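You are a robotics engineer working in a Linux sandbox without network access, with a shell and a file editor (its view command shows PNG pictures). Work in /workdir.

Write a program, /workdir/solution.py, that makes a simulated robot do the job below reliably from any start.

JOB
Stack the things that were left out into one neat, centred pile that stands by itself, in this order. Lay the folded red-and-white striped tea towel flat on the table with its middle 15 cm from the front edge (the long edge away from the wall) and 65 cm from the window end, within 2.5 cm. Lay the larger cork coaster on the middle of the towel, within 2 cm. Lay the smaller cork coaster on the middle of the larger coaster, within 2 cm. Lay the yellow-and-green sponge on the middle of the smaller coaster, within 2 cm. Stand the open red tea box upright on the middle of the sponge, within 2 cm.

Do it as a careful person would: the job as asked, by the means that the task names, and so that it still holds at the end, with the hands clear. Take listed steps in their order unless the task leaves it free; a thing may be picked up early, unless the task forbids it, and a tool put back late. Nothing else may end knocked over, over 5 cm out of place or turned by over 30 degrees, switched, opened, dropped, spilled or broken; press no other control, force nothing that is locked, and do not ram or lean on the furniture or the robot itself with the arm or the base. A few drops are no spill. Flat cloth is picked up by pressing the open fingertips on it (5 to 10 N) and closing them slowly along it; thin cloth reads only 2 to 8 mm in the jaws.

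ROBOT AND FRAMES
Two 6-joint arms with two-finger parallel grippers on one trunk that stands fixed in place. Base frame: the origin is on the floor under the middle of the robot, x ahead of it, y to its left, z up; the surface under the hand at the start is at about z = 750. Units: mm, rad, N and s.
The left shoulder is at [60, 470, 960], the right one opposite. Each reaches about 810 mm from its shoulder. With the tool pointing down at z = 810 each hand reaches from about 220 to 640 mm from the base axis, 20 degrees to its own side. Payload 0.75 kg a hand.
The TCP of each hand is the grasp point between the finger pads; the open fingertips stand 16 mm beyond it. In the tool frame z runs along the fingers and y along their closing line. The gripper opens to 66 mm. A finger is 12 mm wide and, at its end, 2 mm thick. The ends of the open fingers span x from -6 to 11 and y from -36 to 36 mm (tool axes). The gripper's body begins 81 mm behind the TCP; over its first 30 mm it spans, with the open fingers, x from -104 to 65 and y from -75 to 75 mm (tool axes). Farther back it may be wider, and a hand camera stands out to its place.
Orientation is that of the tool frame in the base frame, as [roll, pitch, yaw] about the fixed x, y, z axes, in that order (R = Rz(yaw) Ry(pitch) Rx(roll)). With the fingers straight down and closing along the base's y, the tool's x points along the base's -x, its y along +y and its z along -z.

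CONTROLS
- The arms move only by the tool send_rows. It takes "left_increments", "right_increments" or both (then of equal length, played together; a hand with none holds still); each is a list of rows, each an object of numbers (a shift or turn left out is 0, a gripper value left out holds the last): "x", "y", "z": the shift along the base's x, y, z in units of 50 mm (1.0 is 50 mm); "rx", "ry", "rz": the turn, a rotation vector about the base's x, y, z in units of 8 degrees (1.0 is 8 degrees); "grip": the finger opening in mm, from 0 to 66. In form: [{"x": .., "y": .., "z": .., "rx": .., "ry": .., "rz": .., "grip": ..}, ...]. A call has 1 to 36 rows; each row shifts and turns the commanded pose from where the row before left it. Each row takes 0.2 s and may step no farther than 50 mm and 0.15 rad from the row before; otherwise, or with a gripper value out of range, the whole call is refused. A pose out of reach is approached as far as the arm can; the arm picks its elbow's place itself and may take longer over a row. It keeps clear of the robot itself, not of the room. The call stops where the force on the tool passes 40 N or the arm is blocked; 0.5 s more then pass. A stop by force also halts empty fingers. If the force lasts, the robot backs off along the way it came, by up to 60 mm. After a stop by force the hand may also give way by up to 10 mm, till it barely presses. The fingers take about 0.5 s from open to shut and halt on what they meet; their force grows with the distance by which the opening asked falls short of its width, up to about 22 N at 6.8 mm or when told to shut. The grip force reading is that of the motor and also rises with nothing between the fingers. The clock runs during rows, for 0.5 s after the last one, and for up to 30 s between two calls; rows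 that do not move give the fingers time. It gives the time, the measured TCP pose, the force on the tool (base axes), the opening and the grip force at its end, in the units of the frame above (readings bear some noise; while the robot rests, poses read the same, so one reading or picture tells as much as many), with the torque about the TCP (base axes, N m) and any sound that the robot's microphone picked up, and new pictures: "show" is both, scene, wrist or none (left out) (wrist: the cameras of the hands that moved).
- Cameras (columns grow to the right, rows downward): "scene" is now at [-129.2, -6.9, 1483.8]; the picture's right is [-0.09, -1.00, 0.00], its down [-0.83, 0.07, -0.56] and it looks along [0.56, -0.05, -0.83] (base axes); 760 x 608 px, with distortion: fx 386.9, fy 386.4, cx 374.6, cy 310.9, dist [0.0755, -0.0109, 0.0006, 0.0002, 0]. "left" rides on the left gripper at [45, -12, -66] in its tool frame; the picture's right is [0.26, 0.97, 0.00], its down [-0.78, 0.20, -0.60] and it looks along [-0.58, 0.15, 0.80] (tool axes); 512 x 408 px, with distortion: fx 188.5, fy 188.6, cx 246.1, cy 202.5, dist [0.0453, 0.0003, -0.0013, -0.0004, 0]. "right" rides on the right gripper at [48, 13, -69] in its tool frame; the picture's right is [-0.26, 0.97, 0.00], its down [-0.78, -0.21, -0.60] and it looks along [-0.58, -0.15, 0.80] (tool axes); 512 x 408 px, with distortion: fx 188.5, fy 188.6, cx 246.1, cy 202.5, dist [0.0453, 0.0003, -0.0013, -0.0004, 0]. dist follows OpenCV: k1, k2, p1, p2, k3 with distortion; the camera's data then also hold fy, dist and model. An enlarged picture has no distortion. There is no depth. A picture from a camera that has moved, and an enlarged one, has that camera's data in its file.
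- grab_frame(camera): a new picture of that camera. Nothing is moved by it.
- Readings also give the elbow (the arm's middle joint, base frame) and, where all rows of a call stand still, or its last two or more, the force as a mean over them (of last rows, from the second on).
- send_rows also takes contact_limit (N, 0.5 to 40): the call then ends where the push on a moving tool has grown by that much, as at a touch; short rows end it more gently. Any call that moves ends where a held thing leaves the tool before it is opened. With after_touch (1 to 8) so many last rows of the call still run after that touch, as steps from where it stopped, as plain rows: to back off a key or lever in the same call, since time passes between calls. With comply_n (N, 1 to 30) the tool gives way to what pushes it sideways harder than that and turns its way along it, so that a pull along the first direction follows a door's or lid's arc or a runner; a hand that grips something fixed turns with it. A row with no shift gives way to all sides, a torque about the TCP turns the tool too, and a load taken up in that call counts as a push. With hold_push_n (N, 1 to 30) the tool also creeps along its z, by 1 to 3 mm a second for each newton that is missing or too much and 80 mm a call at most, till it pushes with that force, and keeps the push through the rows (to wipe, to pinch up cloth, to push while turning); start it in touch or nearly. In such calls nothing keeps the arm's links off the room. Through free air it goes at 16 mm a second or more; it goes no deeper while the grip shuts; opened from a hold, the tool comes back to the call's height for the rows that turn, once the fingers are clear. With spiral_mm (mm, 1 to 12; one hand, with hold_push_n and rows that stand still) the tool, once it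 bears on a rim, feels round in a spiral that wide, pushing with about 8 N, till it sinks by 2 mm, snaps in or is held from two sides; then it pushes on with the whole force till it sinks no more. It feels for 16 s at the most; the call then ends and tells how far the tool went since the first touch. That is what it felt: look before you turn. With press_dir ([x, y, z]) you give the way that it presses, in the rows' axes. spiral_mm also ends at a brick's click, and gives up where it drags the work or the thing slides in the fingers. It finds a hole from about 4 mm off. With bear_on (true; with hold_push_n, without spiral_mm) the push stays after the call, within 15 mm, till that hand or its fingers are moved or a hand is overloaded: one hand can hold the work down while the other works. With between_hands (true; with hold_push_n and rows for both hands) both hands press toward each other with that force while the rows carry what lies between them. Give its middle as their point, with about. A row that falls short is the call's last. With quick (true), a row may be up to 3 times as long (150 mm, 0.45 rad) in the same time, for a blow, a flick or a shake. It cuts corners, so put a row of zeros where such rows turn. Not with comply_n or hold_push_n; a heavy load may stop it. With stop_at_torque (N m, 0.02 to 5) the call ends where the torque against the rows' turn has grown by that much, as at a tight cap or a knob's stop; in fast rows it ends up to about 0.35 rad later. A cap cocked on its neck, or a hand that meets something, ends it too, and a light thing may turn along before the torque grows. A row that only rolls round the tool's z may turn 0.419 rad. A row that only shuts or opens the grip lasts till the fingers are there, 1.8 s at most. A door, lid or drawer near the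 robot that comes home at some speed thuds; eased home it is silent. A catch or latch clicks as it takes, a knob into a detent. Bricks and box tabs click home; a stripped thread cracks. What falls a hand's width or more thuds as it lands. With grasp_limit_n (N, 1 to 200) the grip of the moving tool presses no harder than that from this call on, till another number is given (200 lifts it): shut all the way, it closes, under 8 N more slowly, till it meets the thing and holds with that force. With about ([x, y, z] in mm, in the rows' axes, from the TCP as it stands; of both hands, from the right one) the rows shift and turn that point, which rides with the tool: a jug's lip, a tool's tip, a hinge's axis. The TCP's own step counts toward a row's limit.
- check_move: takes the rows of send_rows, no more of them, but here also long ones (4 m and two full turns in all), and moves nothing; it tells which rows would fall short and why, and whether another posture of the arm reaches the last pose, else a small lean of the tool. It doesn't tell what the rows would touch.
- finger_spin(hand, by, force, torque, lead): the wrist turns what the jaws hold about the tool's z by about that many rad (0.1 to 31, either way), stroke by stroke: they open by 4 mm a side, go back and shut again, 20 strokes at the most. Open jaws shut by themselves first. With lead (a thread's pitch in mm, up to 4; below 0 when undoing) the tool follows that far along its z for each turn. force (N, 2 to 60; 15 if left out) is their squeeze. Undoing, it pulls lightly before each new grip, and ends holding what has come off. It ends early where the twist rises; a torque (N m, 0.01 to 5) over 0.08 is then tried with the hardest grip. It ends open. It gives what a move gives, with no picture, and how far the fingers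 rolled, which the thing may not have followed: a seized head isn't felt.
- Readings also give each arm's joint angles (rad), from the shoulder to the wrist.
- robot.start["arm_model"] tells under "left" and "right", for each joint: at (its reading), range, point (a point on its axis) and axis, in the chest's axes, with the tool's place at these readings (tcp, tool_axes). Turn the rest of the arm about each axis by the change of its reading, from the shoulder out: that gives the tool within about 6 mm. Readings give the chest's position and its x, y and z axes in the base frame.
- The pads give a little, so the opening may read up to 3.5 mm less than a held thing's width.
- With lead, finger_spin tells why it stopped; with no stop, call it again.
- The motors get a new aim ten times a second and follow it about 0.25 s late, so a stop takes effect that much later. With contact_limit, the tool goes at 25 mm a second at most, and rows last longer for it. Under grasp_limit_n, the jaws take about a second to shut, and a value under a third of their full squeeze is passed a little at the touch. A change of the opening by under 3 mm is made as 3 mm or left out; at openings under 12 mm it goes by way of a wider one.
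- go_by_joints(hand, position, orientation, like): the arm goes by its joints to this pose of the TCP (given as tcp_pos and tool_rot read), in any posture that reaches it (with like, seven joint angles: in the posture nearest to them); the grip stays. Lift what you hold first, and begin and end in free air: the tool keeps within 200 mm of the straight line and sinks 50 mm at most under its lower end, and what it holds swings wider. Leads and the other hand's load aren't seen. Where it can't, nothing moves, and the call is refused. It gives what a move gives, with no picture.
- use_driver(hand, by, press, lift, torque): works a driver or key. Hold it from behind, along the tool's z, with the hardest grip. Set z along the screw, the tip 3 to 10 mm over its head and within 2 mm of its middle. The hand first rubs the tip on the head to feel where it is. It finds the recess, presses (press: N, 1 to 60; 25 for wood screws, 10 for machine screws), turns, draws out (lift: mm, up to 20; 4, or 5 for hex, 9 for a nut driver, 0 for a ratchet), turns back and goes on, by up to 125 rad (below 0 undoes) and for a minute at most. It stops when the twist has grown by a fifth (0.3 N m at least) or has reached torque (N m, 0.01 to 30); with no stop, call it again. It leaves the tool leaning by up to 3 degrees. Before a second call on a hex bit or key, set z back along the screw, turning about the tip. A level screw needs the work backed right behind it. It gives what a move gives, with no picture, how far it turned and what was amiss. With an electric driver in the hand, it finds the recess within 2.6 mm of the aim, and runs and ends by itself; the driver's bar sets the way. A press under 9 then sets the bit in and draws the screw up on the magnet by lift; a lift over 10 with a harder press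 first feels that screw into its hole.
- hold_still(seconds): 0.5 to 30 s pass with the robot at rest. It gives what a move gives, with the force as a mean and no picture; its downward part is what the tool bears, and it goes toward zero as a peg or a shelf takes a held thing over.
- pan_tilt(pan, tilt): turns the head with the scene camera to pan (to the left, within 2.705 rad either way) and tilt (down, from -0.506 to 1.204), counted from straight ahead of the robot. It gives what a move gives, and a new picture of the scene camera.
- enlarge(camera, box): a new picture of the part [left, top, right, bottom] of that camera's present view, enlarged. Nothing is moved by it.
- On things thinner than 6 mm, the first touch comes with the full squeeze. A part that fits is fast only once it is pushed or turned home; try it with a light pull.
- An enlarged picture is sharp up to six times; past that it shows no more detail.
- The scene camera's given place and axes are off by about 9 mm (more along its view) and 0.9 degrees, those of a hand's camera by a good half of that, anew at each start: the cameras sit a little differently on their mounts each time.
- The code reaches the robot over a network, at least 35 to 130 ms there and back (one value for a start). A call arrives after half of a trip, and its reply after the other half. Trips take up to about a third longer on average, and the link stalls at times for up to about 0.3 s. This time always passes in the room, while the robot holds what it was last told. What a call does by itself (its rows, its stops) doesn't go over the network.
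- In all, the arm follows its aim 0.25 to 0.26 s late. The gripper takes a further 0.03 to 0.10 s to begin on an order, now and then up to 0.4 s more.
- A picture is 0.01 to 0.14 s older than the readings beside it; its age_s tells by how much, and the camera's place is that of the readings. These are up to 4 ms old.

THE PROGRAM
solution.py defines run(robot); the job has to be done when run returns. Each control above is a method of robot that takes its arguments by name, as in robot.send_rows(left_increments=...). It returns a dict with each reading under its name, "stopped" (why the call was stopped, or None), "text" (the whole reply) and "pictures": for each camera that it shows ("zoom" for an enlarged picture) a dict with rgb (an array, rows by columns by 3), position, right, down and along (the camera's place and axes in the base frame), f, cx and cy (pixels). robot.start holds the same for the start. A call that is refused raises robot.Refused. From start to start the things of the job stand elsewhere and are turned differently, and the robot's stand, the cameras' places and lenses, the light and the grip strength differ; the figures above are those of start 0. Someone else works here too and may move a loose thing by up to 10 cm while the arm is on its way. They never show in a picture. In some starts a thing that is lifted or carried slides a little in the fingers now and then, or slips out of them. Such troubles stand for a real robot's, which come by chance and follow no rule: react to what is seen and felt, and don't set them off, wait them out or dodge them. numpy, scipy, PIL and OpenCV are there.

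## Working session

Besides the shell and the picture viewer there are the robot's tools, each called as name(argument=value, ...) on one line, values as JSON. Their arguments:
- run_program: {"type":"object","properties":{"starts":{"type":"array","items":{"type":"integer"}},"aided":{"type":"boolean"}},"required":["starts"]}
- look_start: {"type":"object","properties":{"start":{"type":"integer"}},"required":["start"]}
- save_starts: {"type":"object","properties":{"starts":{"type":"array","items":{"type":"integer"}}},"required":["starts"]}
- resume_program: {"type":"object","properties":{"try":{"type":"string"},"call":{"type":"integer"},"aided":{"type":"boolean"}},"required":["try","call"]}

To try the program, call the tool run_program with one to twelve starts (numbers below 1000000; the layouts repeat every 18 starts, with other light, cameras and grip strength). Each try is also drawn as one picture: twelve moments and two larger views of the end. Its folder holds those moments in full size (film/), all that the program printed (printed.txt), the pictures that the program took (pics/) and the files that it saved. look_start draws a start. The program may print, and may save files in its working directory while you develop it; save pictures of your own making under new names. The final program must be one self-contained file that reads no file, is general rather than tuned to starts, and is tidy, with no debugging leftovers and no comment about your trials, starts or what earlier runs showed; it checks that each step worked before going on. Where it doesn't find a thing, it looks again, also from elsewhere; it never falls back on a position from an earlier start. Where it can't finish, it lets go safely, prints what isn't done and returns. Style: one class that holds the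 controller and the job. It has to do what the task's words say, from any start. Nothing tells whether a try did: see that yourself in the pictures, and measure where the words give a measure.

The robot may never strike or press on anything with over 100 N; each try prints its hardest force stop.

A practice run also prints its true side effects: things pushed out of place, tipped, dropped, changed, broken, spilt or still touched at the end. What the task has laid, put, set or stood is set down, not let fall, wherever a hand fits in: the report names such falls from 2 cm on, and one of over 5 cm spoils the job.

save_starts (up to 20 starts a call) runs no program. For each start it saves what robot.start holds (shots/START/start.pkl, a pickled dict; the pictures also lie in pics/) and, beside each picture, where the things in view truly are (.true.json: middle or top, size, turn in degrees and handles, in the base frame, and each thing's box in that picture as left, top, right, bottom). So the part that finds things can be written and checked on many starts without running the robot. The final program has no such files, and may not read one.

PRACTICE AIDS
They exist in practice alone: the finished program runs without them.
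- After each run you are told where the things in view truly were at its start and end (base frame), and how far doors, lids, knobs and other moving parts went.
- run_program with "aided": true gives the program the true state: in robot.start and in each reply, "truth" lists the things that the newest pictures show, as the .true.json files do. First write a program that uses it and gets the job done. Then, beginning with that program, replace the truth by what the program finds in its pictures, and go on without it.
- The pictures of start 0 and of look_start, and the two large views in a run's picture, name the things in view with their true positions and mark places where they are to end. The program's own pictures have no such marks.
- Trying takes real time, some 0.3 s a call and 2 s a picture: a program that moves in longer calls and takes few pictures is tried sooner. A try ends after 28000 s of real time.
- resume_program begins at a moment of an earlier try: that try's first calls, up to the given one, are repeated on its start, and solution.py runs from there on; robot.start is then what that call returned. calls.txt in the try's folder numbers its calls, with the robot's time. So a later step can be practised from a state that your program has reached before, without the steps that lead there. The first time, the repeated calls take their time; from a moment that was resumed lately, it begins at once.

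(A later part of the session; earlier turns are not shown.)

```bash
cd /workdir && ls dev && cat dev/final.py
```

```text
__pycache__
base.py
cams.pkl
col.py
core.py
ds.py
ed.py
final.py
fingers.py
fingers2.py
lag.py
mk.py
rect.py
res.py
shapes.py
sheet.py
show.py
t1.py
t2.py
t3.py
t4.py
t5.py
t6.py
t7.py
tail.py
vis.py
x1.py
"""Stacks the tea towel, the two coasters, the sponge and the tea box into one centred pile.

Things are found by their colours and located by fitting their outlines. The scene camera
measures the table, whatever is carried and the pile; the left hand's camera guides the
close grasps. Lengths are in mm.
"""
from types import SimpleNamespace as Record

import cv2
import numpy as np
from scipy.spatial.transform import Rotation

DEG = np.pi / 180
AHEAD, LEFT, UP = np.eye(3)


# ---------------------------------------------------------------- geometry

def turn(vector):
    return Rotation.from_rotvec(vector).as_matrix()


def turn_of(rot):
    return Rotation.from_matrix(rot).as_rotvec()


def unit(vector):
    return vector / np.linalg.norm(vector)


def onto(a, b):
    """The smallest turn that takes the unit vector a to b."""
    axis = np.cross(a, b)
    return turn(axis * np.arctan2(np.linalg.norm(axis), a @ b) / (np.linalg.norm(axis) + 1e-12))


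def heading(angle):
    return np.array([np.cos(angle), np.sin(angle), 0.])


def bearing(vector):
    return np.arctan2(vector[1], vector[0])


def wrap(angle, period):
    return (angle + period / 2) % period - period / 2


def apart(a, b):
    return np.linalg.norm((a - b)[:2])


def at_height(point, z):
    return np.array([point[0], point[1], z])


def lengthwise(thing):
    """The way along a thing's length that points to the left."""
    return heading(wrap(bearing(thing.rot[:, 0]) - 90 * DEG, 180 * DEG) + 90 * DEG)


def tool(azimuth, pitch, roll=0.):
    """Tool orientation with the fingers along the azimuth and pitched below the horizontal."""
    return turn(UP * azimuth) @ turn(LEFT * pitch) @ turn(AHEAD * roll) @ TOOL_AXES


def slab(length, width, corner, *heights):
    """Points of a rectangle with round corners, at each of the heights."""
    count = 48 if 2 * corner >= width else 16
    ring = heading(0)[:2] @ turn(np.outer(np.arange(.5, count) * 2 * np.pi / count, UP))[:, :2, :2]
    ring = ring * corner + np.sign(ring) * [length / 2 - corner, width / 2 - corner]
    return np.vstack([np.c_[ring, np.full(count, z)] for z in heights])


def grid(centre, span, step):
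    axes = [c + np.arange(-(s // step), s // step + 1) * step for c, s in zip(centre, span)]
    return np.stack(np.meshgrid(*axes), -1).reshape(-1, 3)


# ---------------------------------------------------------------- the robot

SIDE = {'left': -1, 'right': 1}
SHOULDER = {'left': np.array([60., 470., 960.]), 'right': np.array([60., -470., 960.])}
UPPER_ARM, UPPER_BEND, FOREARM, HAND = 305.85, .19595, 300., 199.7
TOOL_AXES = np.array([[0., 0., 1.], [0., 1., 0.], [-1., 0., 0.]])
TIP = np.array([2.5, 0., 16.])
OPEN = 66.
STAND_SHADOW = 238.
HAND_PARTS = [slab(60, 150, 5, -81, -111), slab(70, 80, 5, -111, -210),
              slab(74, 50, 5, -81, -140) - 67 * AHEAD, slab(30, 50, 5, -55, -100) + 50 * AHEAD]


def fingers(opening, length):
    """The last part of both fingers as wedges, in the tool frame."""
    end = np.array([[-2.5, .2, 16], [7.5, .2, 16], [-1.5, 2.2, 16], [7.5, 2.2, 16]])
    flare = np.array([[-12.8, 3.3, -36], [7.2, 3.3, -36], [-8.8, 15.4, -36], [7.2, 15.4, -36]]) / 36
    wedge = np.vstack([end, end + flare * length]) + LEFT * opening / 2
    return [wedge, wedge * [1, -1, 1]]


def chain(hand, q):
    """Elbow, wrist and tool orientation at the joint angles q."""
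    side = SIDE[hand]
    swivel = turn(UP * side * q[0])
    elbow = SHOULDER[hand] + swivel @ turn(LEFT * (q[1] + UPPER_BEND))[:, 2] * UPPER_ARM
    forearm = swivel @ turn(LEFT * (q[1] + q[2] - np.pi / 2))
    rot = forearm @ Rotation.from_euler('XYX', [side * q[3], q[4], side * q[5]]).as_matrix() @ TOOL_AXES
    return elbow, elbow + forearm[:, 0] * FOREARM, rot


def pose_at(hand, q):
    _, wrist, rot = chain(hand, q)
    return wrist + HAND * rot[:, 2], rot


def stretch(hand, tcp, rot):
    """How far the wrist is from the shoulder, as a share of the arm's length."""
    return np.linalg.norm(tcp - HAND * rot[:, 2] - SHOULDER[hand]) / (UPPER_ARM + FOREARM)


def rows_for(shift, spin, step):
    """Equal rows that make up a shift and a turn."""
    count = int(max(np.linalg.norm(shift) / step, np.linalg.norm(spin) / .145)) + 1
    values = (np.r_[shift / 50, spin / (8 * DEG)] / count).tolist()
    return [dict(zip(('x', 'y', 'z', 'rx', 'ry', 'rz'), values)) for _ in range(count)]


def joints_for(hand, tcp, rot, forearm_roll=0.):
    """Joint angles for a pose, in the wrist posture nearest to the given roll of the forearm."""
    if not .1 < stretch(hand, tcp, rot) < .9997:
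        raise RuntimeError('a pose is out of reach')
    side, wrist = SIDE[hand], tcp - HAND * rot[:, 2] - SHOULDER[hand]
    span = np.linalg.norm(wrist)
    rise, swivel = np.arcsin(wrist[2] / span), bearing(wrist)
    lean = np.pi / 2 - rise - UPPER_BEND - np.arccos(
        (UPPER_ARM**2 + span**2 - FOREARM**2) / (2 * UPPER_ARM * span))
    dip = np.arccos((FOREARM**2 + span**2 - UPPER_ARM**2) / (2 * FOREARM * span)) - rise
    rest = (turn(UP * swivel) @ turn(LEFT * dip)).T @ rot @ TOOL_AXES.T
    postures = [np.array([side * swivel, lean, dip - lean + np.pi / 2,
                          side * np.arctan2(k * rest[1, 0], -k * rest[2, 0]),
                          k * np.arccos(np.clip(rest[0, 0], -1, 1)),
                          side * np.arctan2(k * rest[0, 1], k * rest[0, 2])]) for k in (1, -1)]
    return min(postures, key=lambda q: abs(q[3] - forearm_roll))


def friction_lags(hand, q):
    """How far each joint trails its command, going up (first row) and going down."""
    elbow, wrist, rot = chain(hand, q)
    masses = [(1., (SHOULDER[hand] + elbow) / 2), (.9, (elbow + wrist) / 2), (.9, wrist + 80 * rot[:, 2])]
    load = 9.81e-3 * sum(m * (p - SHOULDER[hand]) for m, p in masses) @ heading(SIDE[hand] * q[0])
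    return DEG * np.array([[.15, .53 - .093 * load, .15, .2, .13, .2],
                           [-.18, -.72 - .237 * load, -.9, -.2, -.38, -.2]])


# ---------------------------------------------------------------- the things

TABLE = 750.
FROM_FRONT, FROM_WINDOW = 150., 650.

# shape: convex body about the middle; half: half the height; period: turn that leaves it alike;
# bridge: widest gap in its colour; slack: how far its real outline strays from the shape.
TOWEL = Record(name='tea towel', colour='red', shape=slab(156, 156, 6, -8, 3), half=8.5,
               period=90 * DEG, bridge=18, slack=3.)
COASTER = Record(name='coaster', colour='cork', shape=slab(100, 100, 50, -2, 2), half=3.,
                 period=0., bridge=3, slack=1., play=(8, 6, 6))
SPONGE = Record(name='sponge', colour='sponge', half=16., period=180 * DEG, bridge=3, slack=1.2, play=(4, 5, 3),
                shape=np.vstack([slab(95, 64.5, 8, -14, 14), slab(93, 62.5, 8, -16, 16)]))
BOX = Record(name='tea box', colour='carton', half=39., period=180 * DEG, bridge=9, slack=2.5, play=(2, 4, .7),
             shape=np.vstack([slab(136, 65, 3, -37), slab(134, 67, 3, 12), slab(125, 50, 3, 42)]))


# ---------------------------------------------------------------- pictures

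def make_view(picture):
    """A picture with its camera, white-balanced and sorted into the things' colours."""
    rgb = cv2.GaussianBlur(picture['rgb'].astype(np.float32), (0, 0), 1.) + 4
    glare = np.clip((rgb[..., 0] - 200) / 40, 0, 1)
    some = rgb[::4, ::4].reshape(-1, 3)
    plain = some[(some.max(1) < 1.35 * some.min(1)) & (some.sum(1) >= np.percentile(some.sum(1), 40))]
    rgb /= np.median(plain, 0) if len(plain) else some.mean()
    warm, gold = np.log(rgb[..., 0] / rgb[..., 1]), np.log(rgb[..., 1] / rgb[..., 2])
    hue, vivid, light = np.arctan2(gold, warm) / DEG, np.hypot(warm, gold), rgb.mean(2)

    def band(low, high, least, most=9.):
        return (hue > low) & (hue < high) & (vivid > least) & (vivid < most)

    red = band(-15, 22, .25)
    colours = dict(red=red, cork=band(42, 68 + 14 * glare, .22, .8), finger=(light < .6) & (vivid < .25),
                   sponge=band(72 + 8 * glare, 165, .27) & ~band(60, 80, .85),
                   carton=red | band(30, 100, .1, .3) & (light < .8))
    return Record(position=np.array(picture['position'], float),
                  axes=np.column_stack([picture[k] for k in ('right', 'down', 'along')]),
                  focal=np.array([picture['f'], picture.get('fy', picture['f'])]),
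                  centre=np.array([picture['cx'], picture['cy']]),
                  dist=np.array(picture.get('dist', np.zeros(5)), float),
                  raw=picture['rgb'], rgb=rgb, colours=colours, blind=np.zeros_like(light))


def flatten(view, points):
    local = (points - view.position) @ view.axes
    return local[..., :2] / np.maximum(local[..., 2:], 5)


def project(view, points):
    x, y = np.moveaxis(np.clip(flatten(view, points), -2.5, 2.5), -1, 0)
    k1, k2, p1, p2, _ = view.dist
    r = x * x + y * y
    k = 1 + k1 * r + k2 * r * r
    return view.centre + view.focal * np.stack([x * k + 2 * p1 * x * y + p2 * (r + 2 * x * x),
                                                y * k + 2 * p2 * x * y + p1 * (r + 2 * y * y)], -1)


def rays(view, pixels):
    flat = ((pixels - view.centre) / view.focal).reshape(-1, 1, 2)
    flat = cv2.undistortPoints(flat, np.eye(3), view.dist)[:, 0]
    return np.c_[flat, np.ones(len(flat))] @ view.axes.T


def scale_at(view, point):
    """Pixels per mm."""
    return view.focal[0] / max((point - view.position) @ view.axes[:, 2], 40)


def sample(image, pixels, outside=0):
    return cv2.remap(image, pixels.astype(np.float32), None, cv2.INTER_LINEAR, borderValue=outside)


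def outline(view, points, gap=2.):
    """Evenly spread spots on a convex body's silhouette, their pixels and outward normals."""
    ring = points[cv2.convexHull(flatten(view, points).astype(np.float32), returnPoints=False)[:, 0]]
    ring = np.vstack([ring, ring[:1]])
    way = np.r_[0, np.cumsum(np.linalg.norm(np.diff(ring, axis=0), axis=1))]
    marks = np.arange(gap / 2, way[-1] - .1, gap)
    spots, ahead = (np.column_stack([np.interp(marks + d, way, c) for c in ring.T]) for d in (0, .05))
    pixels = project(view, spots)
    along = project(view, ahead) - pixels
    return spots, pixels, along[:, ::-1] * [1, -1] / (np.linalg.norm(along, axis=1, keepdims=True) + 1e-9)


def blank_out(view, points, margin):
    """Marks what lies behind a convex body, and a margin of pixels round it, as not seen."""
    polygon = [np.int32(outline(view, points)[1])]
    cv2.fillPoly(view.blind, polygon, 1)
    cv2.polylines(view.blind, polygon, True, 1, int(2 * margin) + 1)


def trace(view, mask, pixels, normals, reach):
    """How far along each normal the mask ends, whether it does, and whether the spot is seen."""
    steps = np.arange(-reach - 4, reach + 5)
    lines = pixels[:, None] + steps[:, None] * normals[:, None]
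    inside, blind = (np.lib.stride_tricks.sliding_window_view(a, 9, axis=1)
                     for a in (sample(mask, lines), sample(view.blind, lines, 1)))
    fall, clear = inside @ np.sign(np.arange(4, -5, -1)) / 4, blind.max(-1) < .5
    rgb = sample(view.rgb, lines)
    contrast = np.linalg.norm(rgb[:, 5:-3] - rgb[:, 3:-5], axis=-1)
    score = clear * (fall > .45) * fall * contrast
    best = np.argmax(score * np.exp(-.7 * (steps[4:-4] / reach)**2), 1)
    peak = (np.abs(np.arange(2 * reach + 1) - best[:, None]) <= 1) * contrast**3
    return peak @ steps[4:-4] / (peak.sum(1) + 1e-12), score.max(1) > .02, clear[:, reach]


def fit(view, mask, parts, at, rot, spread, twist, slack, gap=2.):
    """Shifts and turns convex parts until their silhouettes lie on the mask's edges.

    spread (mm) and twist (degrees) tell how well the given pose is known about each axis.
    The result's share is how much of the outline was matched, its support how much of what
    could be seen.
    """
    prior = np.r_[spread * np.ones(3), twist * np.ones(3) * DEG]**-2
    first_at, first_rot = at, rot
    scale = scale_at(view, at)
    allowed = max(2., slack * scale)
    for reach in np.maximum(scale * np.array([12, 12, 8, 8, 5, 5, 3, 3, 2, 2]), 2 * allowed).astype(int):
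        outlines = [outline(view, at + part @ rot.T, gap) for part in parts]
        spots, pixels, normals = map(np.vstack, zip(*outlines))
        offset, found, seen = trace(view, mask, pixels, normals, reach)
        if found.sum() < 10:
            return Record(at=at, rot=rot, support=0., share=0.)
        spots, pixels, normals, offset = spots[found], pixels[found], normals[found], offset[found]
        slope = np.column_stack([((project(view, spots + .1 * axis) - pixels) * normals).sum(1) / .1
                                 for axis in np.eye(3)])
        slope = np.c_[slope, np.cross(spots - at, slope)]
        pull, step = prior * np.r_[first_at - at, turn_of(first_rot @ rot.T)], np.zeros(6)
        for width in np.maximum(reach / np.array([1, 2, 3, 3]), allowed):
            weighted = slope.T * gap / 2 / allowed**2 / (1 + ((offset - slope @ step) / width)**2)**2
            step = np.linalg.solve(weighted @ slope + np.diag(prior), weighted @ offset + pull)
        at, rot = at + step[:3], turn(step[3:]) @ rot
    matched = np.sum(np.abs(offset - slope @ step) < allowed)
    return Record(at=at, rot=rot, support=matched / np.sum(seen | found), share=matched / len(seen))


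def locate(view, kind, places, rots, spread, twist, count=1):
    """Fits of a thing, best first, begun from those of the poses that its colour fills best."""
    middle = places.mean(0)
    size = int(kind.bridge * scale_at(view, middle)) | 1
    mask = cv2.morphologyEx(view.colours[kind.colour].astype(np.float32), cv2.MORPH_CLOSE, np.ones((size, size)))
    hopeful = np.where(view.blind > 0, .4, mask).astype(np.float32)
    scores = []
    for rot in rots:
        rim = outline(view, middle + kind.shape @ rot.T, 12.)[0] - middle
        core, inner, outer = (sample(hopeful, project(view, places[:, None] + k * rim), .4).mean(1)
                              for k in (.5, .85, 1.15))
        scores.append(core / 2 + inner - outer)
    best, scores, fits = np.argmax(scores, 0), np.max(scores, 0), []
    while len(fits) < count and scores.max() > .35:
        i = scores.argmax()
        fits.append(fit(view, mask, [kind.shape], places[i], rots[best[i]], spread, twist, kind.slack))
        scores[np.linalg.norm(places - places[i], axis=1) < 70] = 0
    return sorted(fits, key=lambda found: -found.share)


def level(view):
    """The turn of the camera that makes the room's straight edges run along the base's axes."""
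    ends = cv2.createLineSegmentDetector().detect(cv2.cvtColor(view.raw, cv2.COLOR_RGB2GRAY))[0].reshape(-1, 4)
    length = np.linalg.norm(ends[:, :2] - ends[:, 2:], axis=1)
    ends, length = ends[length > 25], length[length > 25]
< truncated lines 346-579 >
...d seen.at[2] < at[2] - 2:
                blank_out(view, seen.at + kind.shape @ seen.rot.T, 3)
        rots = [turn(UP * angle) @ rot for angle in DEG * np.array([0, -10, 10] if kind.period else [0])]
        fits = locate(view, kind, grid(at, [span, span, 0], 4.), rots, [20., 20., rise], [*tilt, 10.])
        return fits[0] if fits and fits[0].share > least else None

    def confirm(self, kind, seen, within):
        """Looks once more at a thing, as someone may have moved it."""
        again = self.measure(kind, seen.at, seen.rot, least=.25)
        if not again or apart(again.at, seen.at) > within:
            raise RuntimeError('the %s is not where it was' % kind.name)
        return again

    def find_all(self, kind, count=1, height=None, rise=.5):
        """Searches the whole table for things of a kind."""
        self.survey()
        places = grid([480., 0., height or TABLE + kind.half], [330., 580., 0.], 10.)
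        rots = [turn(UP * angle) for angle in np.arange(0, kind.period + 1e-3, 15 * DEG)]
        found = []
        for rough in locate(self.scene, kind, places, rots, [20., 20., rise], [.2, .2, 10.], count + 3):
            if len(found) < count and rough.share > .3:
                seen = self.measure(kind, rough.at, rough.rot, 12., rise, least=.5 if kind.period else .75)
                if seen and all(apart(seen.at, other.at) > 20 for other in found):
                    found.append(seen)
        return found

    def find(self, kind, **options):
        for _ in range(2):
            found = self.find_all(kind, **options)
            if found:
                return found[0]
            for hand in SIDE:
                self.park(hand)
        raise RuntimeError('the %s is not to be seen' % kind.name)

    def calibrate_head(self):
        """Levels the scene camera by the room's edges and takes its height from the sponge's size."""
        self.call('pan_tilt', pan=-.1, tilt=.85)
        self.survey()
        self.head_turn = level(self.scene)
        for sponge in self.find_all(SPONGE, rise=12.):
            self.head_shift = UP * (TABLE + SPONGE.half - sponge.at[2])

    # ------------------------------------------------------------ towel

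    def find_goal(self, towel):
        """The towel's place, measured from the table's window end and front edge.

        Where the robot's own stand may hide the front edge, the hand's camera looks at it.
        """
        window = table_edge(self.scene, np.array([towel.at[0] + 200, 0, TABLE]), -LEFT, 1100, 250)
        front = table_edge(self.scene, np.array([towel.at[0] + 50, 0, TABLE]), -AHEAD, 500, 400)
        if front.at[0] < STAND_SHADOW:
            self.swing_to('left', np.array([front.at[0] + 45, towel.at[1], 990.]), tool(-15 * DEG, 85 * DEG))
            view = self.hand_look('left', TOWEL, towel, 42.)
            blank_out(view, towel.at + TOWEL.shape @ towel.rot.T, 6)
            edge = table_edge(view, at_height(towel.at, TABLE), -AHEAD, 400, 200)
            front.at = front.at + front.normal * np.clip((edge.at - front.at) @ front.normal, 0, 45)
            self.skew['left'], self.offset['left'] = np.eye(3), np.zeros(3)
            self.park('left')
            self.confirm(TOWEL, towel, 5)
        normals = np.array([window.normal, front.normal])
        reaches = [window.at @ window.normal - FROM_WINDOW, front.at @ front.normal - FROM_FRONT]
        return np.r_[np.linalg.solve(normals[:, :2], reaches), TABLE]

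    def slide(self, kind, seen, goal, spin=0.):
        """Presses the open fingertips on a flat thing and slides it to the goal, turning it by spin."""
        rot = tool(bearing(goal - SHOULDER['left']) - spin, 78 * DEG)
        top = seen.at + kind.half * UP
        self.swing_to('left', top + 140 * UP, rot)
        self.move('left', top + 15 * UP, rot, grip=OPEN)
        seen = self.confirm(kind, seen, 10)
        pressing = dict(hold_push_n=6, press_dir=[0, 0, -1])
        try:
            self.play('left', [{}] * 8, **pressing)
            for _ in range(3):
                tip, rot = self.pose('left')
                self.play('left', rows_for(at_height(goal - seen.at, 0), UP * spin, 10.) + [{}], **pressing)
                moved = at_height(self.pose('left')[0] - tip, 0)
                seen, spin = self.measure(kind, seen.at + moved, turn(UP * spin) @ seen.rot, least=.25), 0.
                if not seen or apart(seen.at, goal) < 5:
                    break
        finally:
            self.lift_off('left')

    def lay_towel(self):
        towel = self.find(TOWEL)
        if self.goal is None:
            self.goal = self.find_goal(towel)
        for _ in range(3):
            if apart(towel.at, self.goal) < 10:
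                return towel
            self.slide(TOWEL, towel, self.goal, -wrap(bearing(towel.rot[:, 0]), TOWEL.period))
            self.park('left')
            towel = self.measure(TOWEL, at_height(self.goal, towel.at[2]), np.eye(3)) or self.find(TOWEL)
        raise RuntimeError('the towel does not come to its place')

    # ------------------------------------------------------------ carrying

    def take_up(self, hand, seen):
        """Notes how a thing sits in the hand."""
        tip, rot = self.pose(hand)
        self.holder = hand
        return Record(at=rot.T @ (seen.at - tip), rot=rot.T @ seen.rot)

    def carry(self, hand, held, at, rot, **options):
        """Brings the held thing's middle to a place, with the hand in the given orientation."""
        self.move(hand, at - rot @ held.at, rot, **options)

    def watch(self, hand, kind, held, freedom=1.):
        """How the thing sits in the hand now, as far as the scene camera can tell."""
        tip, rot = self.pose(hand)
        rise, *tilt = freedom * np.array(kind.play)
        seen = self.measure(kind, tip + rot @ held.at, rot @ held.rot, 28., rise, tilt, least=.3)
        return self.take_up(hand, seen) if seen else held

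    def lower(self, hand, kind, held, rot, target, normal, gaps, azimuth=None):
        """Lowers the held thing on to the target, a point on the pile's top, correcting as it goes."""
        for gap in gaps:
            rot = onto((rot @ held.rot)[:, 2], normal) @ rot
            if azimuth is not None:
                rot = turn(UP * wrap(azimuth - bearing((rot @ held.rot)[:, 0]), kind.period)) @ rot
            depth = -(kind.shape @ (rot @ held.rot)[2]).min()
            tip = target + (depth + gap) * UP - rot @ held.at
            if gap <= 0:
                self.move(hand, tip, rot, step=4., free=False)
            else:
                self.settle(hand, tip, rot, 2.5)
                held = self.watch(hand, kind, held, 1. if gap == gaps[0] else .3)
        return held

    def top(self):
        kind, seen = self.pile[-1]
        return seen.at + UP * kind.half

    # ------------------------------------------------------------ coasters

    def pinch_coaster(self, coaster):
        """Takes a raised coaster by its overhanging rim, with the fingers nearly level."""
        azimuth = bearing(coaster.at - SHOULDER['left']) - 13 * DEG
        rot, inward = tool(azimuth, 20 * DEG, -90 * DEG), heading(azimuth)
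        self.swing_to('left', coaster.at - 110 * inward + 110 * UP, rot)
        for back, up, span in ((105, 50, 42.), (72, 10, 14.), (58, 3, 10.)):
            self.settle('left', coaster.at - back * inward + up * UP, rot, span / 4, step=12.)
            self.hand_look('left', COASTER, coaster, span)
        self.settle('left', coaster.at - 41.5 * inward + .5 * UP, rot, 2., step=6.)
        self.grip('left', 50, 38, 28, 20, 14, 0, wait=4, grasp_limit_n=200)
        self.holder = 'left'
        self.move('left', self.pose('left')[0] + 50 * UP, rot, step=8., free=False)
        if self.opening('left') < 2:
            raise RuntimeError('the coaster is not in the fingers')
        return Record(at=41.5 * UP, rot=onto(UP, LEFT * np.sign(rot[2, 1])))

    def lay_coaster(self, coaster):
        held = self.pinch_coaster(coaster)
        inward = heading(-50 * DEG)
        rot = tool(-50 * DEG, 24 * DEG, -90 * DEG)
        normal = turn(24 * DEG * np.cross(UP, inward)) @ UP
        target = self.top() + 2 * inward
        self.carry('left', held, at_height(target, self.pose('left')[0][2] - 20), rot, step=15.)
        self.lower('left', COASTER, held, rot, target, normal, (90, 14, -3))
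        tip, rot = self.pose('left')
        self.move('left', tip + 6 * inward, rot, count=15, grip=60, free=False)
        self.holder = None
        self.move('left', tip - 25 * inward + 3 * UP, rot, step=5., free=False)
        self.move('left', tip - 35 * inward + 70 * UP, rot, grip=OPEN)
        self.swing_to('left', tip - 35 * inward + 170 * UP, tool(-50 * DEG, 50 * DEG, -90 * DEG))
        self.park('left')
        at = self.top() + COASTER.half * UP
        seen = self.measure(COASTER, at, np.eye(3), least=.2)
        if not seen and self.pile[-1][0] is COASTER:
            seen = self.measure(COASTER, self.pile[-1][1].at, np.eye(3), least=.8)
            return seen and Record(at=at_height(seen.at, at[2]), rot=seen.rot)
        return seen

    # ------------------------------------------------------------ sponge

    def take_sponge(self, sponge):
        """Takes the sponge, which is as wide as the open jaws.

        The near finger goes down beside it and nudges it along; the far one then just clears it.
        """
        def hand_rot(roll):
            return turn(-along * roll) @ tool(bearing(-along), 82 * DEG)

        def near_finger(roll, inside, depth):
            return top + (inside - 33) * across - depth * UP + 33 * (turn(-along * roll) @ across), hand_rot(roll)

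        along = lengthwise(sponge)
        top, across = sponge.at + SPONGE.half * UP, np.cross(along, UP)
        roll = next((r for r in np.arange(3, 25) * DEG if all(
            stretch('left', top + shift - hand_rot(r) @ TIP, hand_rot(r)) < .965
            for shift in (10 * across - 15 * UP, 60 * UP))), 25 * DEG)
        tilted = roll + 13 * DEG
        self.swing_to('left', top + 160 * UP, hand_rot(tilted))
        self.grip('left', OPEN, wait=0)
        for depth, span in ((-50, 42.), (-14, 14.), (-5, 10.)):
            self.settle('left', *near_finger(tilted, -6, depth), span / 4)
            self.hand_look('left', SPONGE, sponge, span)
        self.settle('left', *near_finger(tilted, -6, 8), 2., step=5.)
        self.move('left', *near_finger(tilted, 2, 8), step=3., free=False)
        self.move('left', *near_finger(roll, 6, 9), count=12, free=False)
        self.move('left', *near_finger(roll, 7, 18), step=3., free=False)
        sponge = Record(at=sponge.at + 7 * across, rot=sponge.rot)
        self.hand_look('left', SPONGE, sponge, 10.)
        self.grip('left', 62, 58, 54)
        return self.take_up('left', sponge)

    def release_sponge(self, held):
        """The jaws clear the sponge only when they are level and wide open, so see that it stays."""
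        tip, rot = self.pose('left')
        lying = Record(at=tip + rot @ held.at, rot=rot @ held.rot)
        rot = onto(rot[:, 1], unit(at_height(rot[:, 1], 0))) @ rot
        for roll in DEG * np.array([0, 3, -3, 6, -6]):
            self.grip('left', OPEN, wait=2)
            level_rot = turn(lengthwise(lying) * roll) @ rot
            self.move('left', tip, level_rot, count=8, free=False)
            self.move('left', tip + 24 * UP, level_rot, step=3., free=False)
            seen = self.measure(SPONGE, lying.at, lying.rot, least=.25)
            if seen and apart(seen.at, lying.at) < 8:
                self.holder = None
                return
            self.move('left', tip, level_rot, step=4., free=False)
            self.grip('left', 54)
        raise RuntimeError('the sponge sticks in the jaws')

    def lay_sponge(self, sponge):
        held = self.take_sponge(sponge)
        rot, target = self.pose('left')[1], self.top()
        height = target[2] + SPONGE.half + 22
        for place in (sponge.at, np.array([target[0], sponge.at[1], 0])):
            self.carry('left', held, at_height(place, height), rot, step=12., free=False)
        self.lower('left', SPONGE, held, rot, target, UP, (22, 8, -2), 90 * DEG)
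        self.release_sponge(held)
        self.park('left')
        return self.measure(SPONGE, target + SPONGE.half * UP, turn(90 * DEG * UP))

    # ------------------------------------------------------------ tea box

    def lay_box(self, box):
        along = lengthwise(box)
        rot = tool(bearing(along), 62 * DEG)
        wall = box.at - 28 * np.cross(along, UP) + BOX.half * UP
        self.swing_to('right', self.top() + [-10, -70, 150], rot)
        self.move('right', self.top() + [0, -25, 70], rot)
        self.hand_look('right', *self.pile[-1], 42.)
        self.move('right', self.top() + [-10, -70, 150], rot)
        self.move('right', wall + 100 * UP, rot, step=30.)
        self.move('right', wall + 60 * UP, rot, grip=42)
        self.settle('right', wall + 18 * UP, rot, 2.5)
        self.confirm(BOX, box, 6)
        self.move('right', wall - 22 * UP, rot, step=6., free=False)
        self.grip('right', 0, wait=7, grasp_limit_n=10)
        held = self.take_up('right', box)
        target = self.top()
        height = target[2] + BOX.half + 22
        for place in (box.at, np.array([target[0], box.at[1], 0])):
            self.carry('right', held, at_height(place, height), rot, step=12.)
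            held = self.watch('right', BOX, held)
        self.lower('right', BOX, held, rot, target, UP, (22, 8, -3), bearing(self.pile[-1][1].rot[:, 0]))
        self.grip('right', 16, 23, 30)
        self.holder = None
        tip, rot = self.pose('right')
        self.move('right', tip + 60 * UP, rot, step=6., free=False)
        self.park('right')
        return self.measure(BOX, target + BOX.half * UP, self.pile[-1][1].rot)

    # ------------------------------------------------------------ the job

    def let_go(self):
        for hand in SIDE:
            self.park(hand)

    def attempt(self, kind, step):
        for _ in range(3):
            try:
                seen = step()
                if seen:
                    self.pile.append((kind, seen))
                    return
                raise RuntimeError('the %s is not on the pile' % kind.name)
            except RuntimeError as trouble:
                print('Trying again:', trouble)
                self.let_go()
        raise RuntimeError('gave up on the ' + kind.name)

    def run(self):
        for hand in SIDE:
            self.park(hand)
        self.calibrate_head()
        self.attempt(TOWEL, self.lay_towel)
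        coasters = sorted(self.find_all(COASTER, 2, TABLE + 80, 60.), key=lambda c: c.at[1])
        for coaster in coasters:
            self.attempt(COASTER, lambda: self.lay_coaster(coaster))
        self.attempt(SPONGE, lambda: self.lay_sponge(self.find(SPONGE)))
        self.attempt(BOX, lambda: self.lay_box(self.find(BOX)))


def run(robot):
    PileJob(robot).run()
```

```bash
cd /workdir && cat dev/x1.py dev/tail.py dev/mk.py dev/ed.py dev/t7.py dev/res.py dev/show.py
```

```text
def sp(job):
    r=job.call('grab_frame',camera='scene'); t=[t for t in r['truth'] if t['name']=='sponge']
    if not t: return 'unseen'
    c=np.array(t[0]['corners']); n=unit(np.cross(c[1]-c[0],c[2]-c[1])); return '%s yaw %.0f tilt %.0f'%(t[0]['centre'],bearing(c[1]-c[0])/DEG,np.arccos(abs(n[2]))/DEG)
def EXPERIMENT(job):
    self=job
    for hand in SIDE: self.park(hand)
    self.calibrate_head()
    for s,depth,close in ((30,20,44),(30,20,38),(33,24,42),(26,20,32),(30,14,40),(30,24,48)):
        sponge=self.find(SPONGE); a=lengthwise(sponge); b=-np.cross(a,UP)
        inward=-unit(a+b); rot=tool(bearing(inward),76*DEG); M=sponge.at+48*a+33*b-s/2*(a+b)+16*UP
        _say('## s',s,'depth',depth,'close',close,'before',sp(job))
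        self.swing_to('left',M+150*UP,rot)
        if self.opening('left')<65: self.grip('left',50,OPEN)
        for up,span in ((50,42.),(12,14.)):
            self.settle('left',M+up*UP,rot,span/4); self.hand_look('left',SPONGE,sponge,span)
        self.settle('left',M-depth*UP,rot,2.,step=6.)
        _say('## in',sp(job))
        r=self.call('send_rows',left_increments=[{'grip':float(close)},{},{},{}])
        if r['stopped']: self.aim['left']=self.tcp('left')
        _say('## closed',self.opening('left'),self.state['left_grasp_force'],sp(job)); self.hand_view('left')
        tip,rot=self.pose('left')
        try:
            self.move('left',tip+45*UP,rot,step=10.,free=False); self.move('left',tip+45*UP-60*AHEAD,rot,step=15.,free=False); self.move('left',tip+45*UP,rot,step=15.,free=False)
            _say('## up',self.opening('left'),self.state['left_grasp_force'],sp(job)); self.hand_view('left')
            self.move('left',tip,rot,step=8.,free=False)
        except RuntimeError: pass
        _say('## down',sp(job))
        self.call('send_rows',left_increments=[{'grip':66.},{},{},{}])
        self.move('left',tip+45*UP,rot,step=6.,free=False)
        _say('## left',sp(job)); self.park('left')


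# ======== development tail (not part of the final program) ========
import re, pickle, traceback, time
np.set_printoptions(precision=1, suppress=True, linewidth=200)
_LOG, _VIEWS, _T = [], [], {}
def _say(*a): _LOG.append(re.sub(r'\[ +', '[', re.sub(' +', ' ', ' '.join(str(x) for x in a))))
_fit, _make, _edge = fit, make_view, table_edge
def make_view(p):
    v = _make(p); v.no = len(_VIEWS); _VIEWS.append(dict(picture=p, fits=[], state=_T.get('state'), truth=_T.get('truth'), call=_T.get('n'))); return v
def fit(view, mask, parts, at, rot, *a, **k):
    r = _fit(view, mask, parts, at, rot, *a, **k); V = _VIEWS[view.no]
    V['blind'] = np.packbits(view.blind > 0); V['cam'] = (view.position, view.axes)
    V['fits'].append(dict(px=[outline(view, r.at + p @ r.rot.T)[1] for p in parts], at=r.at, rot=r.rot, at0=at, rot0=rot, support=r.support, share=r.share)); return r
def table_edge(*a):
    r = _edge(*a); _say('   edge', r.at, r.normal * 100); return r
def _brief(x):
    if isinstance(x, Record):
        if hasattr(x, 'name'): return x.name
        if hasattr(x, 'no'): return 'view%d' % x.no
        if hasattr(x, 'at'): return '<%s yaw %.0f tilt %.1f%s>' % (x.at, bearing(x.rot[:, 0]) / DEG, np.arccos(np.clip(x.rot[2, 2], -1, 1)) / DEG, ' sup %.2f sh %.2f' % (x.support, x.share) if hasattr(x, 'share') else '')
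    if isinstance(x, np.ndarray) and x.ndim == 2: return 'R'
    if isinstance(x, list): return '[' + ', '.join(_brief(y) for y in x) + ']'
    return str(x)
def _true(kind, near):
    c = [t for t in _T.get('truth') or [] if kind.name in t['name']]
    if not c: return ''
    t = min(c, key=lambda t: np.linalg.norm(np.array(t['centre']) - near)); return 'TRUE %s yaw %s tilt %s' % (t['centre'], t.get('yaw'), t.get('tilt'))
def _wrap(name):
    f = getattr(PileJob, name)
    def g(self, *a, **k):
        if name.startswith(('lay_', 'take_s', 'pinch', 'slide', 'let_go', 'lower', 'rescue')): _say('==', name, *map(_brief, a[:2]))
        try: r = f(self, *a, **k)
        except Exception as e:
            if not getattr(e, 'told', 0): _say('!!', name, repr(e)); e.told = 1
            raise
        if name in ('move', 'swing_to', 'grip'):
            h = a[0]; _say('  #%d' % _T['n'], name, h[0], self.pose(h)[0], '' if name == 'grip' else self.pose(h)[0] - a[1], 'F', np.round(self.state[h + '_wrist_force']), 'op', self.opening(h), self.state[h + '_grasp_force'], np.round(self.joints(h) / DEG).astype(int))
        elif name == 'measure': _say(' v%d measure' % (len(_VIEWS) - 1), a[0].name, 'exp', a[1], _brief(r), _true(a[0], a[1]))
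        elif name == 'hand_look': F = _VIEWS[-1]['fits'][-1]; _say(' v%d look' % (len(_VIEWS) - 1), a[1].name, 'off', self.offset[a[0]], 'skew', turn_of(self.skew[a[0]]) / DEG, 'sup %.2f sh %.2f' % (F['support'], F['share']), 'mount %.2f' % self.mount[a[0]].share, self.mount[a[0]].at)
        elif name == 'calibrate_head': _say('head', turn_of(self.head_turn) / DEG * 10, self.head_shift)
        elif name in ('find_goal', 'watch'): _say('  ', name, _brief(r))
        return r
    setattr(PileJob, name, g)
for _n in [n for n in vars(PileJob) if n in ('move', 'swing_to', 'grip', 'measure', 'hand_look', 'hand_view', 'calibrate_head', 'find_goal', 'watch', 'slide', 'let_go', 'lower') or n.startswith(('lay_', 'take_s', 'pinch', 'rescue'))]: _wrap(_n)
_call = PileJob.call
def _logged(self, control, **k):
    r = _call(self, control, **k); _T['n'] = _T.get('n', 0) + 1; _T['state'] = {k: v for k, v in self.state.items() if k not in ('pictures', 'text', 'truth', 'arm_model')}
    if r.get('pictures'): _T['truth'] = r.get('truth')
    if r.get('stopped'): _say('  STOP', r['stopped'], '|', r['text'][:300])
    if 'sound' in r and r['sound']: _say('  SOUND', r['sound'])
    return r
PileJob.call = _logged
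def run(robot):
    job = PileJob(robot)
    try: (EXPERIMENT if 'EXPERIMENT' in globals() else PileJob.run)(job)
    except Exception: _say(traceback.format_exc()); print(traceback.format_exc()[-400:])
    finally:
        _say('t', job.state['t']); open('log.txt', 'w').write('\n'.join(_LOG) + '\n')
        for V in _VIEWS: V['picture'] = dict(V['picture'], rgb=cv2.imencode('.png', V['picture']['rgb'])[1])
        pickle.dump(_VIEWS, open('views.pkl', 'wb'))
import sys
s=open('/workdir/dev/final.py').read()
if 'clean' not in sys.argv:
    s+=open('/workdir/dev/tail.py').read()
    for f in sys.argv[1:]: s+='\n'+open(f).read()
open('/workdir/solution.py','w').write(s); compile(s,'solution.py','exec')
import re
P='/workdir/dev/final.py'
def rep(a,b,n=1):
    s=open(P).read(); assert s.count(a)>=1,('missing',a[:60]); assert n==0 or s.count(a)==n,('count',s.count(a),a[:60]); open(P,'w').write(s.replace(a,b))
def fn(name,new):
    """replace a def (module level or method) by new text"""
    s=open(P).read(); m=re.search(r'^( *)def %s\(.*\n'%name,s,re.M); assert m,name; ind=m.group(1)
    e=re.compile(r'\n+(?= {0,%d}[^ \n)])'%len(ind)).search(s,m.end()); end=e.start()+1 if e else len(s)
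    new=new.strip('\n')
    if not new: end=e.end()
    open(P,'w').write(s[:m.start()]+(new+'\n' if new else '')+s[end:])
import sys,time,json; sys.path.insert(0,'/workdir/dev')
from ds import *; from final import *; import show
np.set_printoptions(precision=1,suppress=True,linewidth=200)
def crowding(view,tip,rot):
    points=tip+(np.vstack([slab(24,30,5,z)+LEFT*s*w for z,w in ((-30,45),(-60,55),(-81,60)) for s in (1,-1)]+[slab(30,30,5,-55,-80)+50*AHEAD])-TIP)@rot.T
    busy=np.abs(cv2.Laplacian(cv2.GaussianBlur(view.rgb,(0,0),1.5),-1)).sum(2)
    flat=cv2.dilate((view.colours['sponge']|view.colours['red']).astype(np.uint8),np.ones((13,13)))
    return sample(cv2.blur(np.minimum(busy,.03)*(1-flat),(9,9)),project(view,points)).mean(), points
for r in sorted(glob.glob('/workdir/runs/01[234]_*')):
    r=r.split('/')[-1]; V=show.views(r)[3]; v=make_view(V['picture']); v.position,v.axes=V['cam']; T=V['truth']
    x0=[t for t in T if t['name']=='table'][0]['top'][0]-380; c=np.array([t for t in T if t['name']=='sponge'][0]['centre']); c2=show.views(r)[2]['fits'][0]['at']; c2=at_height(c2,766); out=[]
    for a in (LEFT,-LEFT):
        b=-AHEAD; rot=tool(bearing(-a-b),76*DEG); d=48*a+33*b-18*(a+b)-8*UP; s,pts=crowding(v,c2+d,rot); pts=pts-c2+c
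        out+=['%.1f'%(s*1000),'(%d)'%min(np.linalg.norm(pts[:,:2]-o,axis=1).min()-39 for o in ([x0+320,445],[x0+350,70]))]
    print(r[4:],(c-[x0,0,0])[:2],*out)
# python3 dev/res.py RUNPREFIX : end errors from views' truth
import sys,glob,pickle,numpy as np,re
for d in sorted(sum((glob.glob(f'/workdir/runs/{a}*') for a in sys.argv[1:]),[])):
    L=open(d+'/log.txt').read().split('\n')
    print(d.split('/')[-1], [l[:110] for l in L if l.startswith(('!!',' STOP',' SOUND'))], L[-2])
# python3 dev/show.py RUNDIR cols width v1 v2-v5 ...
import sys; sys.path.insert(0,'/workdir/dev')
from ds import *
def views(run):
    V=pickle.load(open(f'/workdir/runs/{run}/views.pkl','rb'))
    for v in V: v['picture']['rgb']=cv2.imdecode(v['picture']['rgb'],1)
    return V
def drawn(v):
    im=v['picture']['rgb'].copy()
    if 'blind' in v:
        b=np.unpackbits(v['blind'])[:im.shape[0]*im.shape[1]].reshape(im.shape[:2]); cv2.drawContours(im,cv2.findContours(b,cv2.RETR_LIST,cv2.CHAIN_APPROX_NONE)[0],-1,(60,60,255),1)
    for f in v['fits']:
        for px in f['px']:
            for p in px[::2]: cv2.circle(im,tuple(np.int32(np.round(p))),1,(0,255,255),-1)
    return im
if __name__=='__main__':
    ims=[];lab=[]; cols,w=int(sys.argv[1]),int(sys.argv[2])
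    for a in sys.argv[3:]:
        if '_' in a: V=views(a); r=a; continue
        for i in (range(int(a.split('-')[0]),min(int(a.split('-')[1])+1,len(V))) if '-' in a else [int(a)]):
            ims.append(drawn(V[i])); lab.append(f'{r[-8:]} v{i} '+' '.join('%.2f'%f['share'] for f in V[i]['fits']))
    sheet(ims,cols,w,labels=lab)
```

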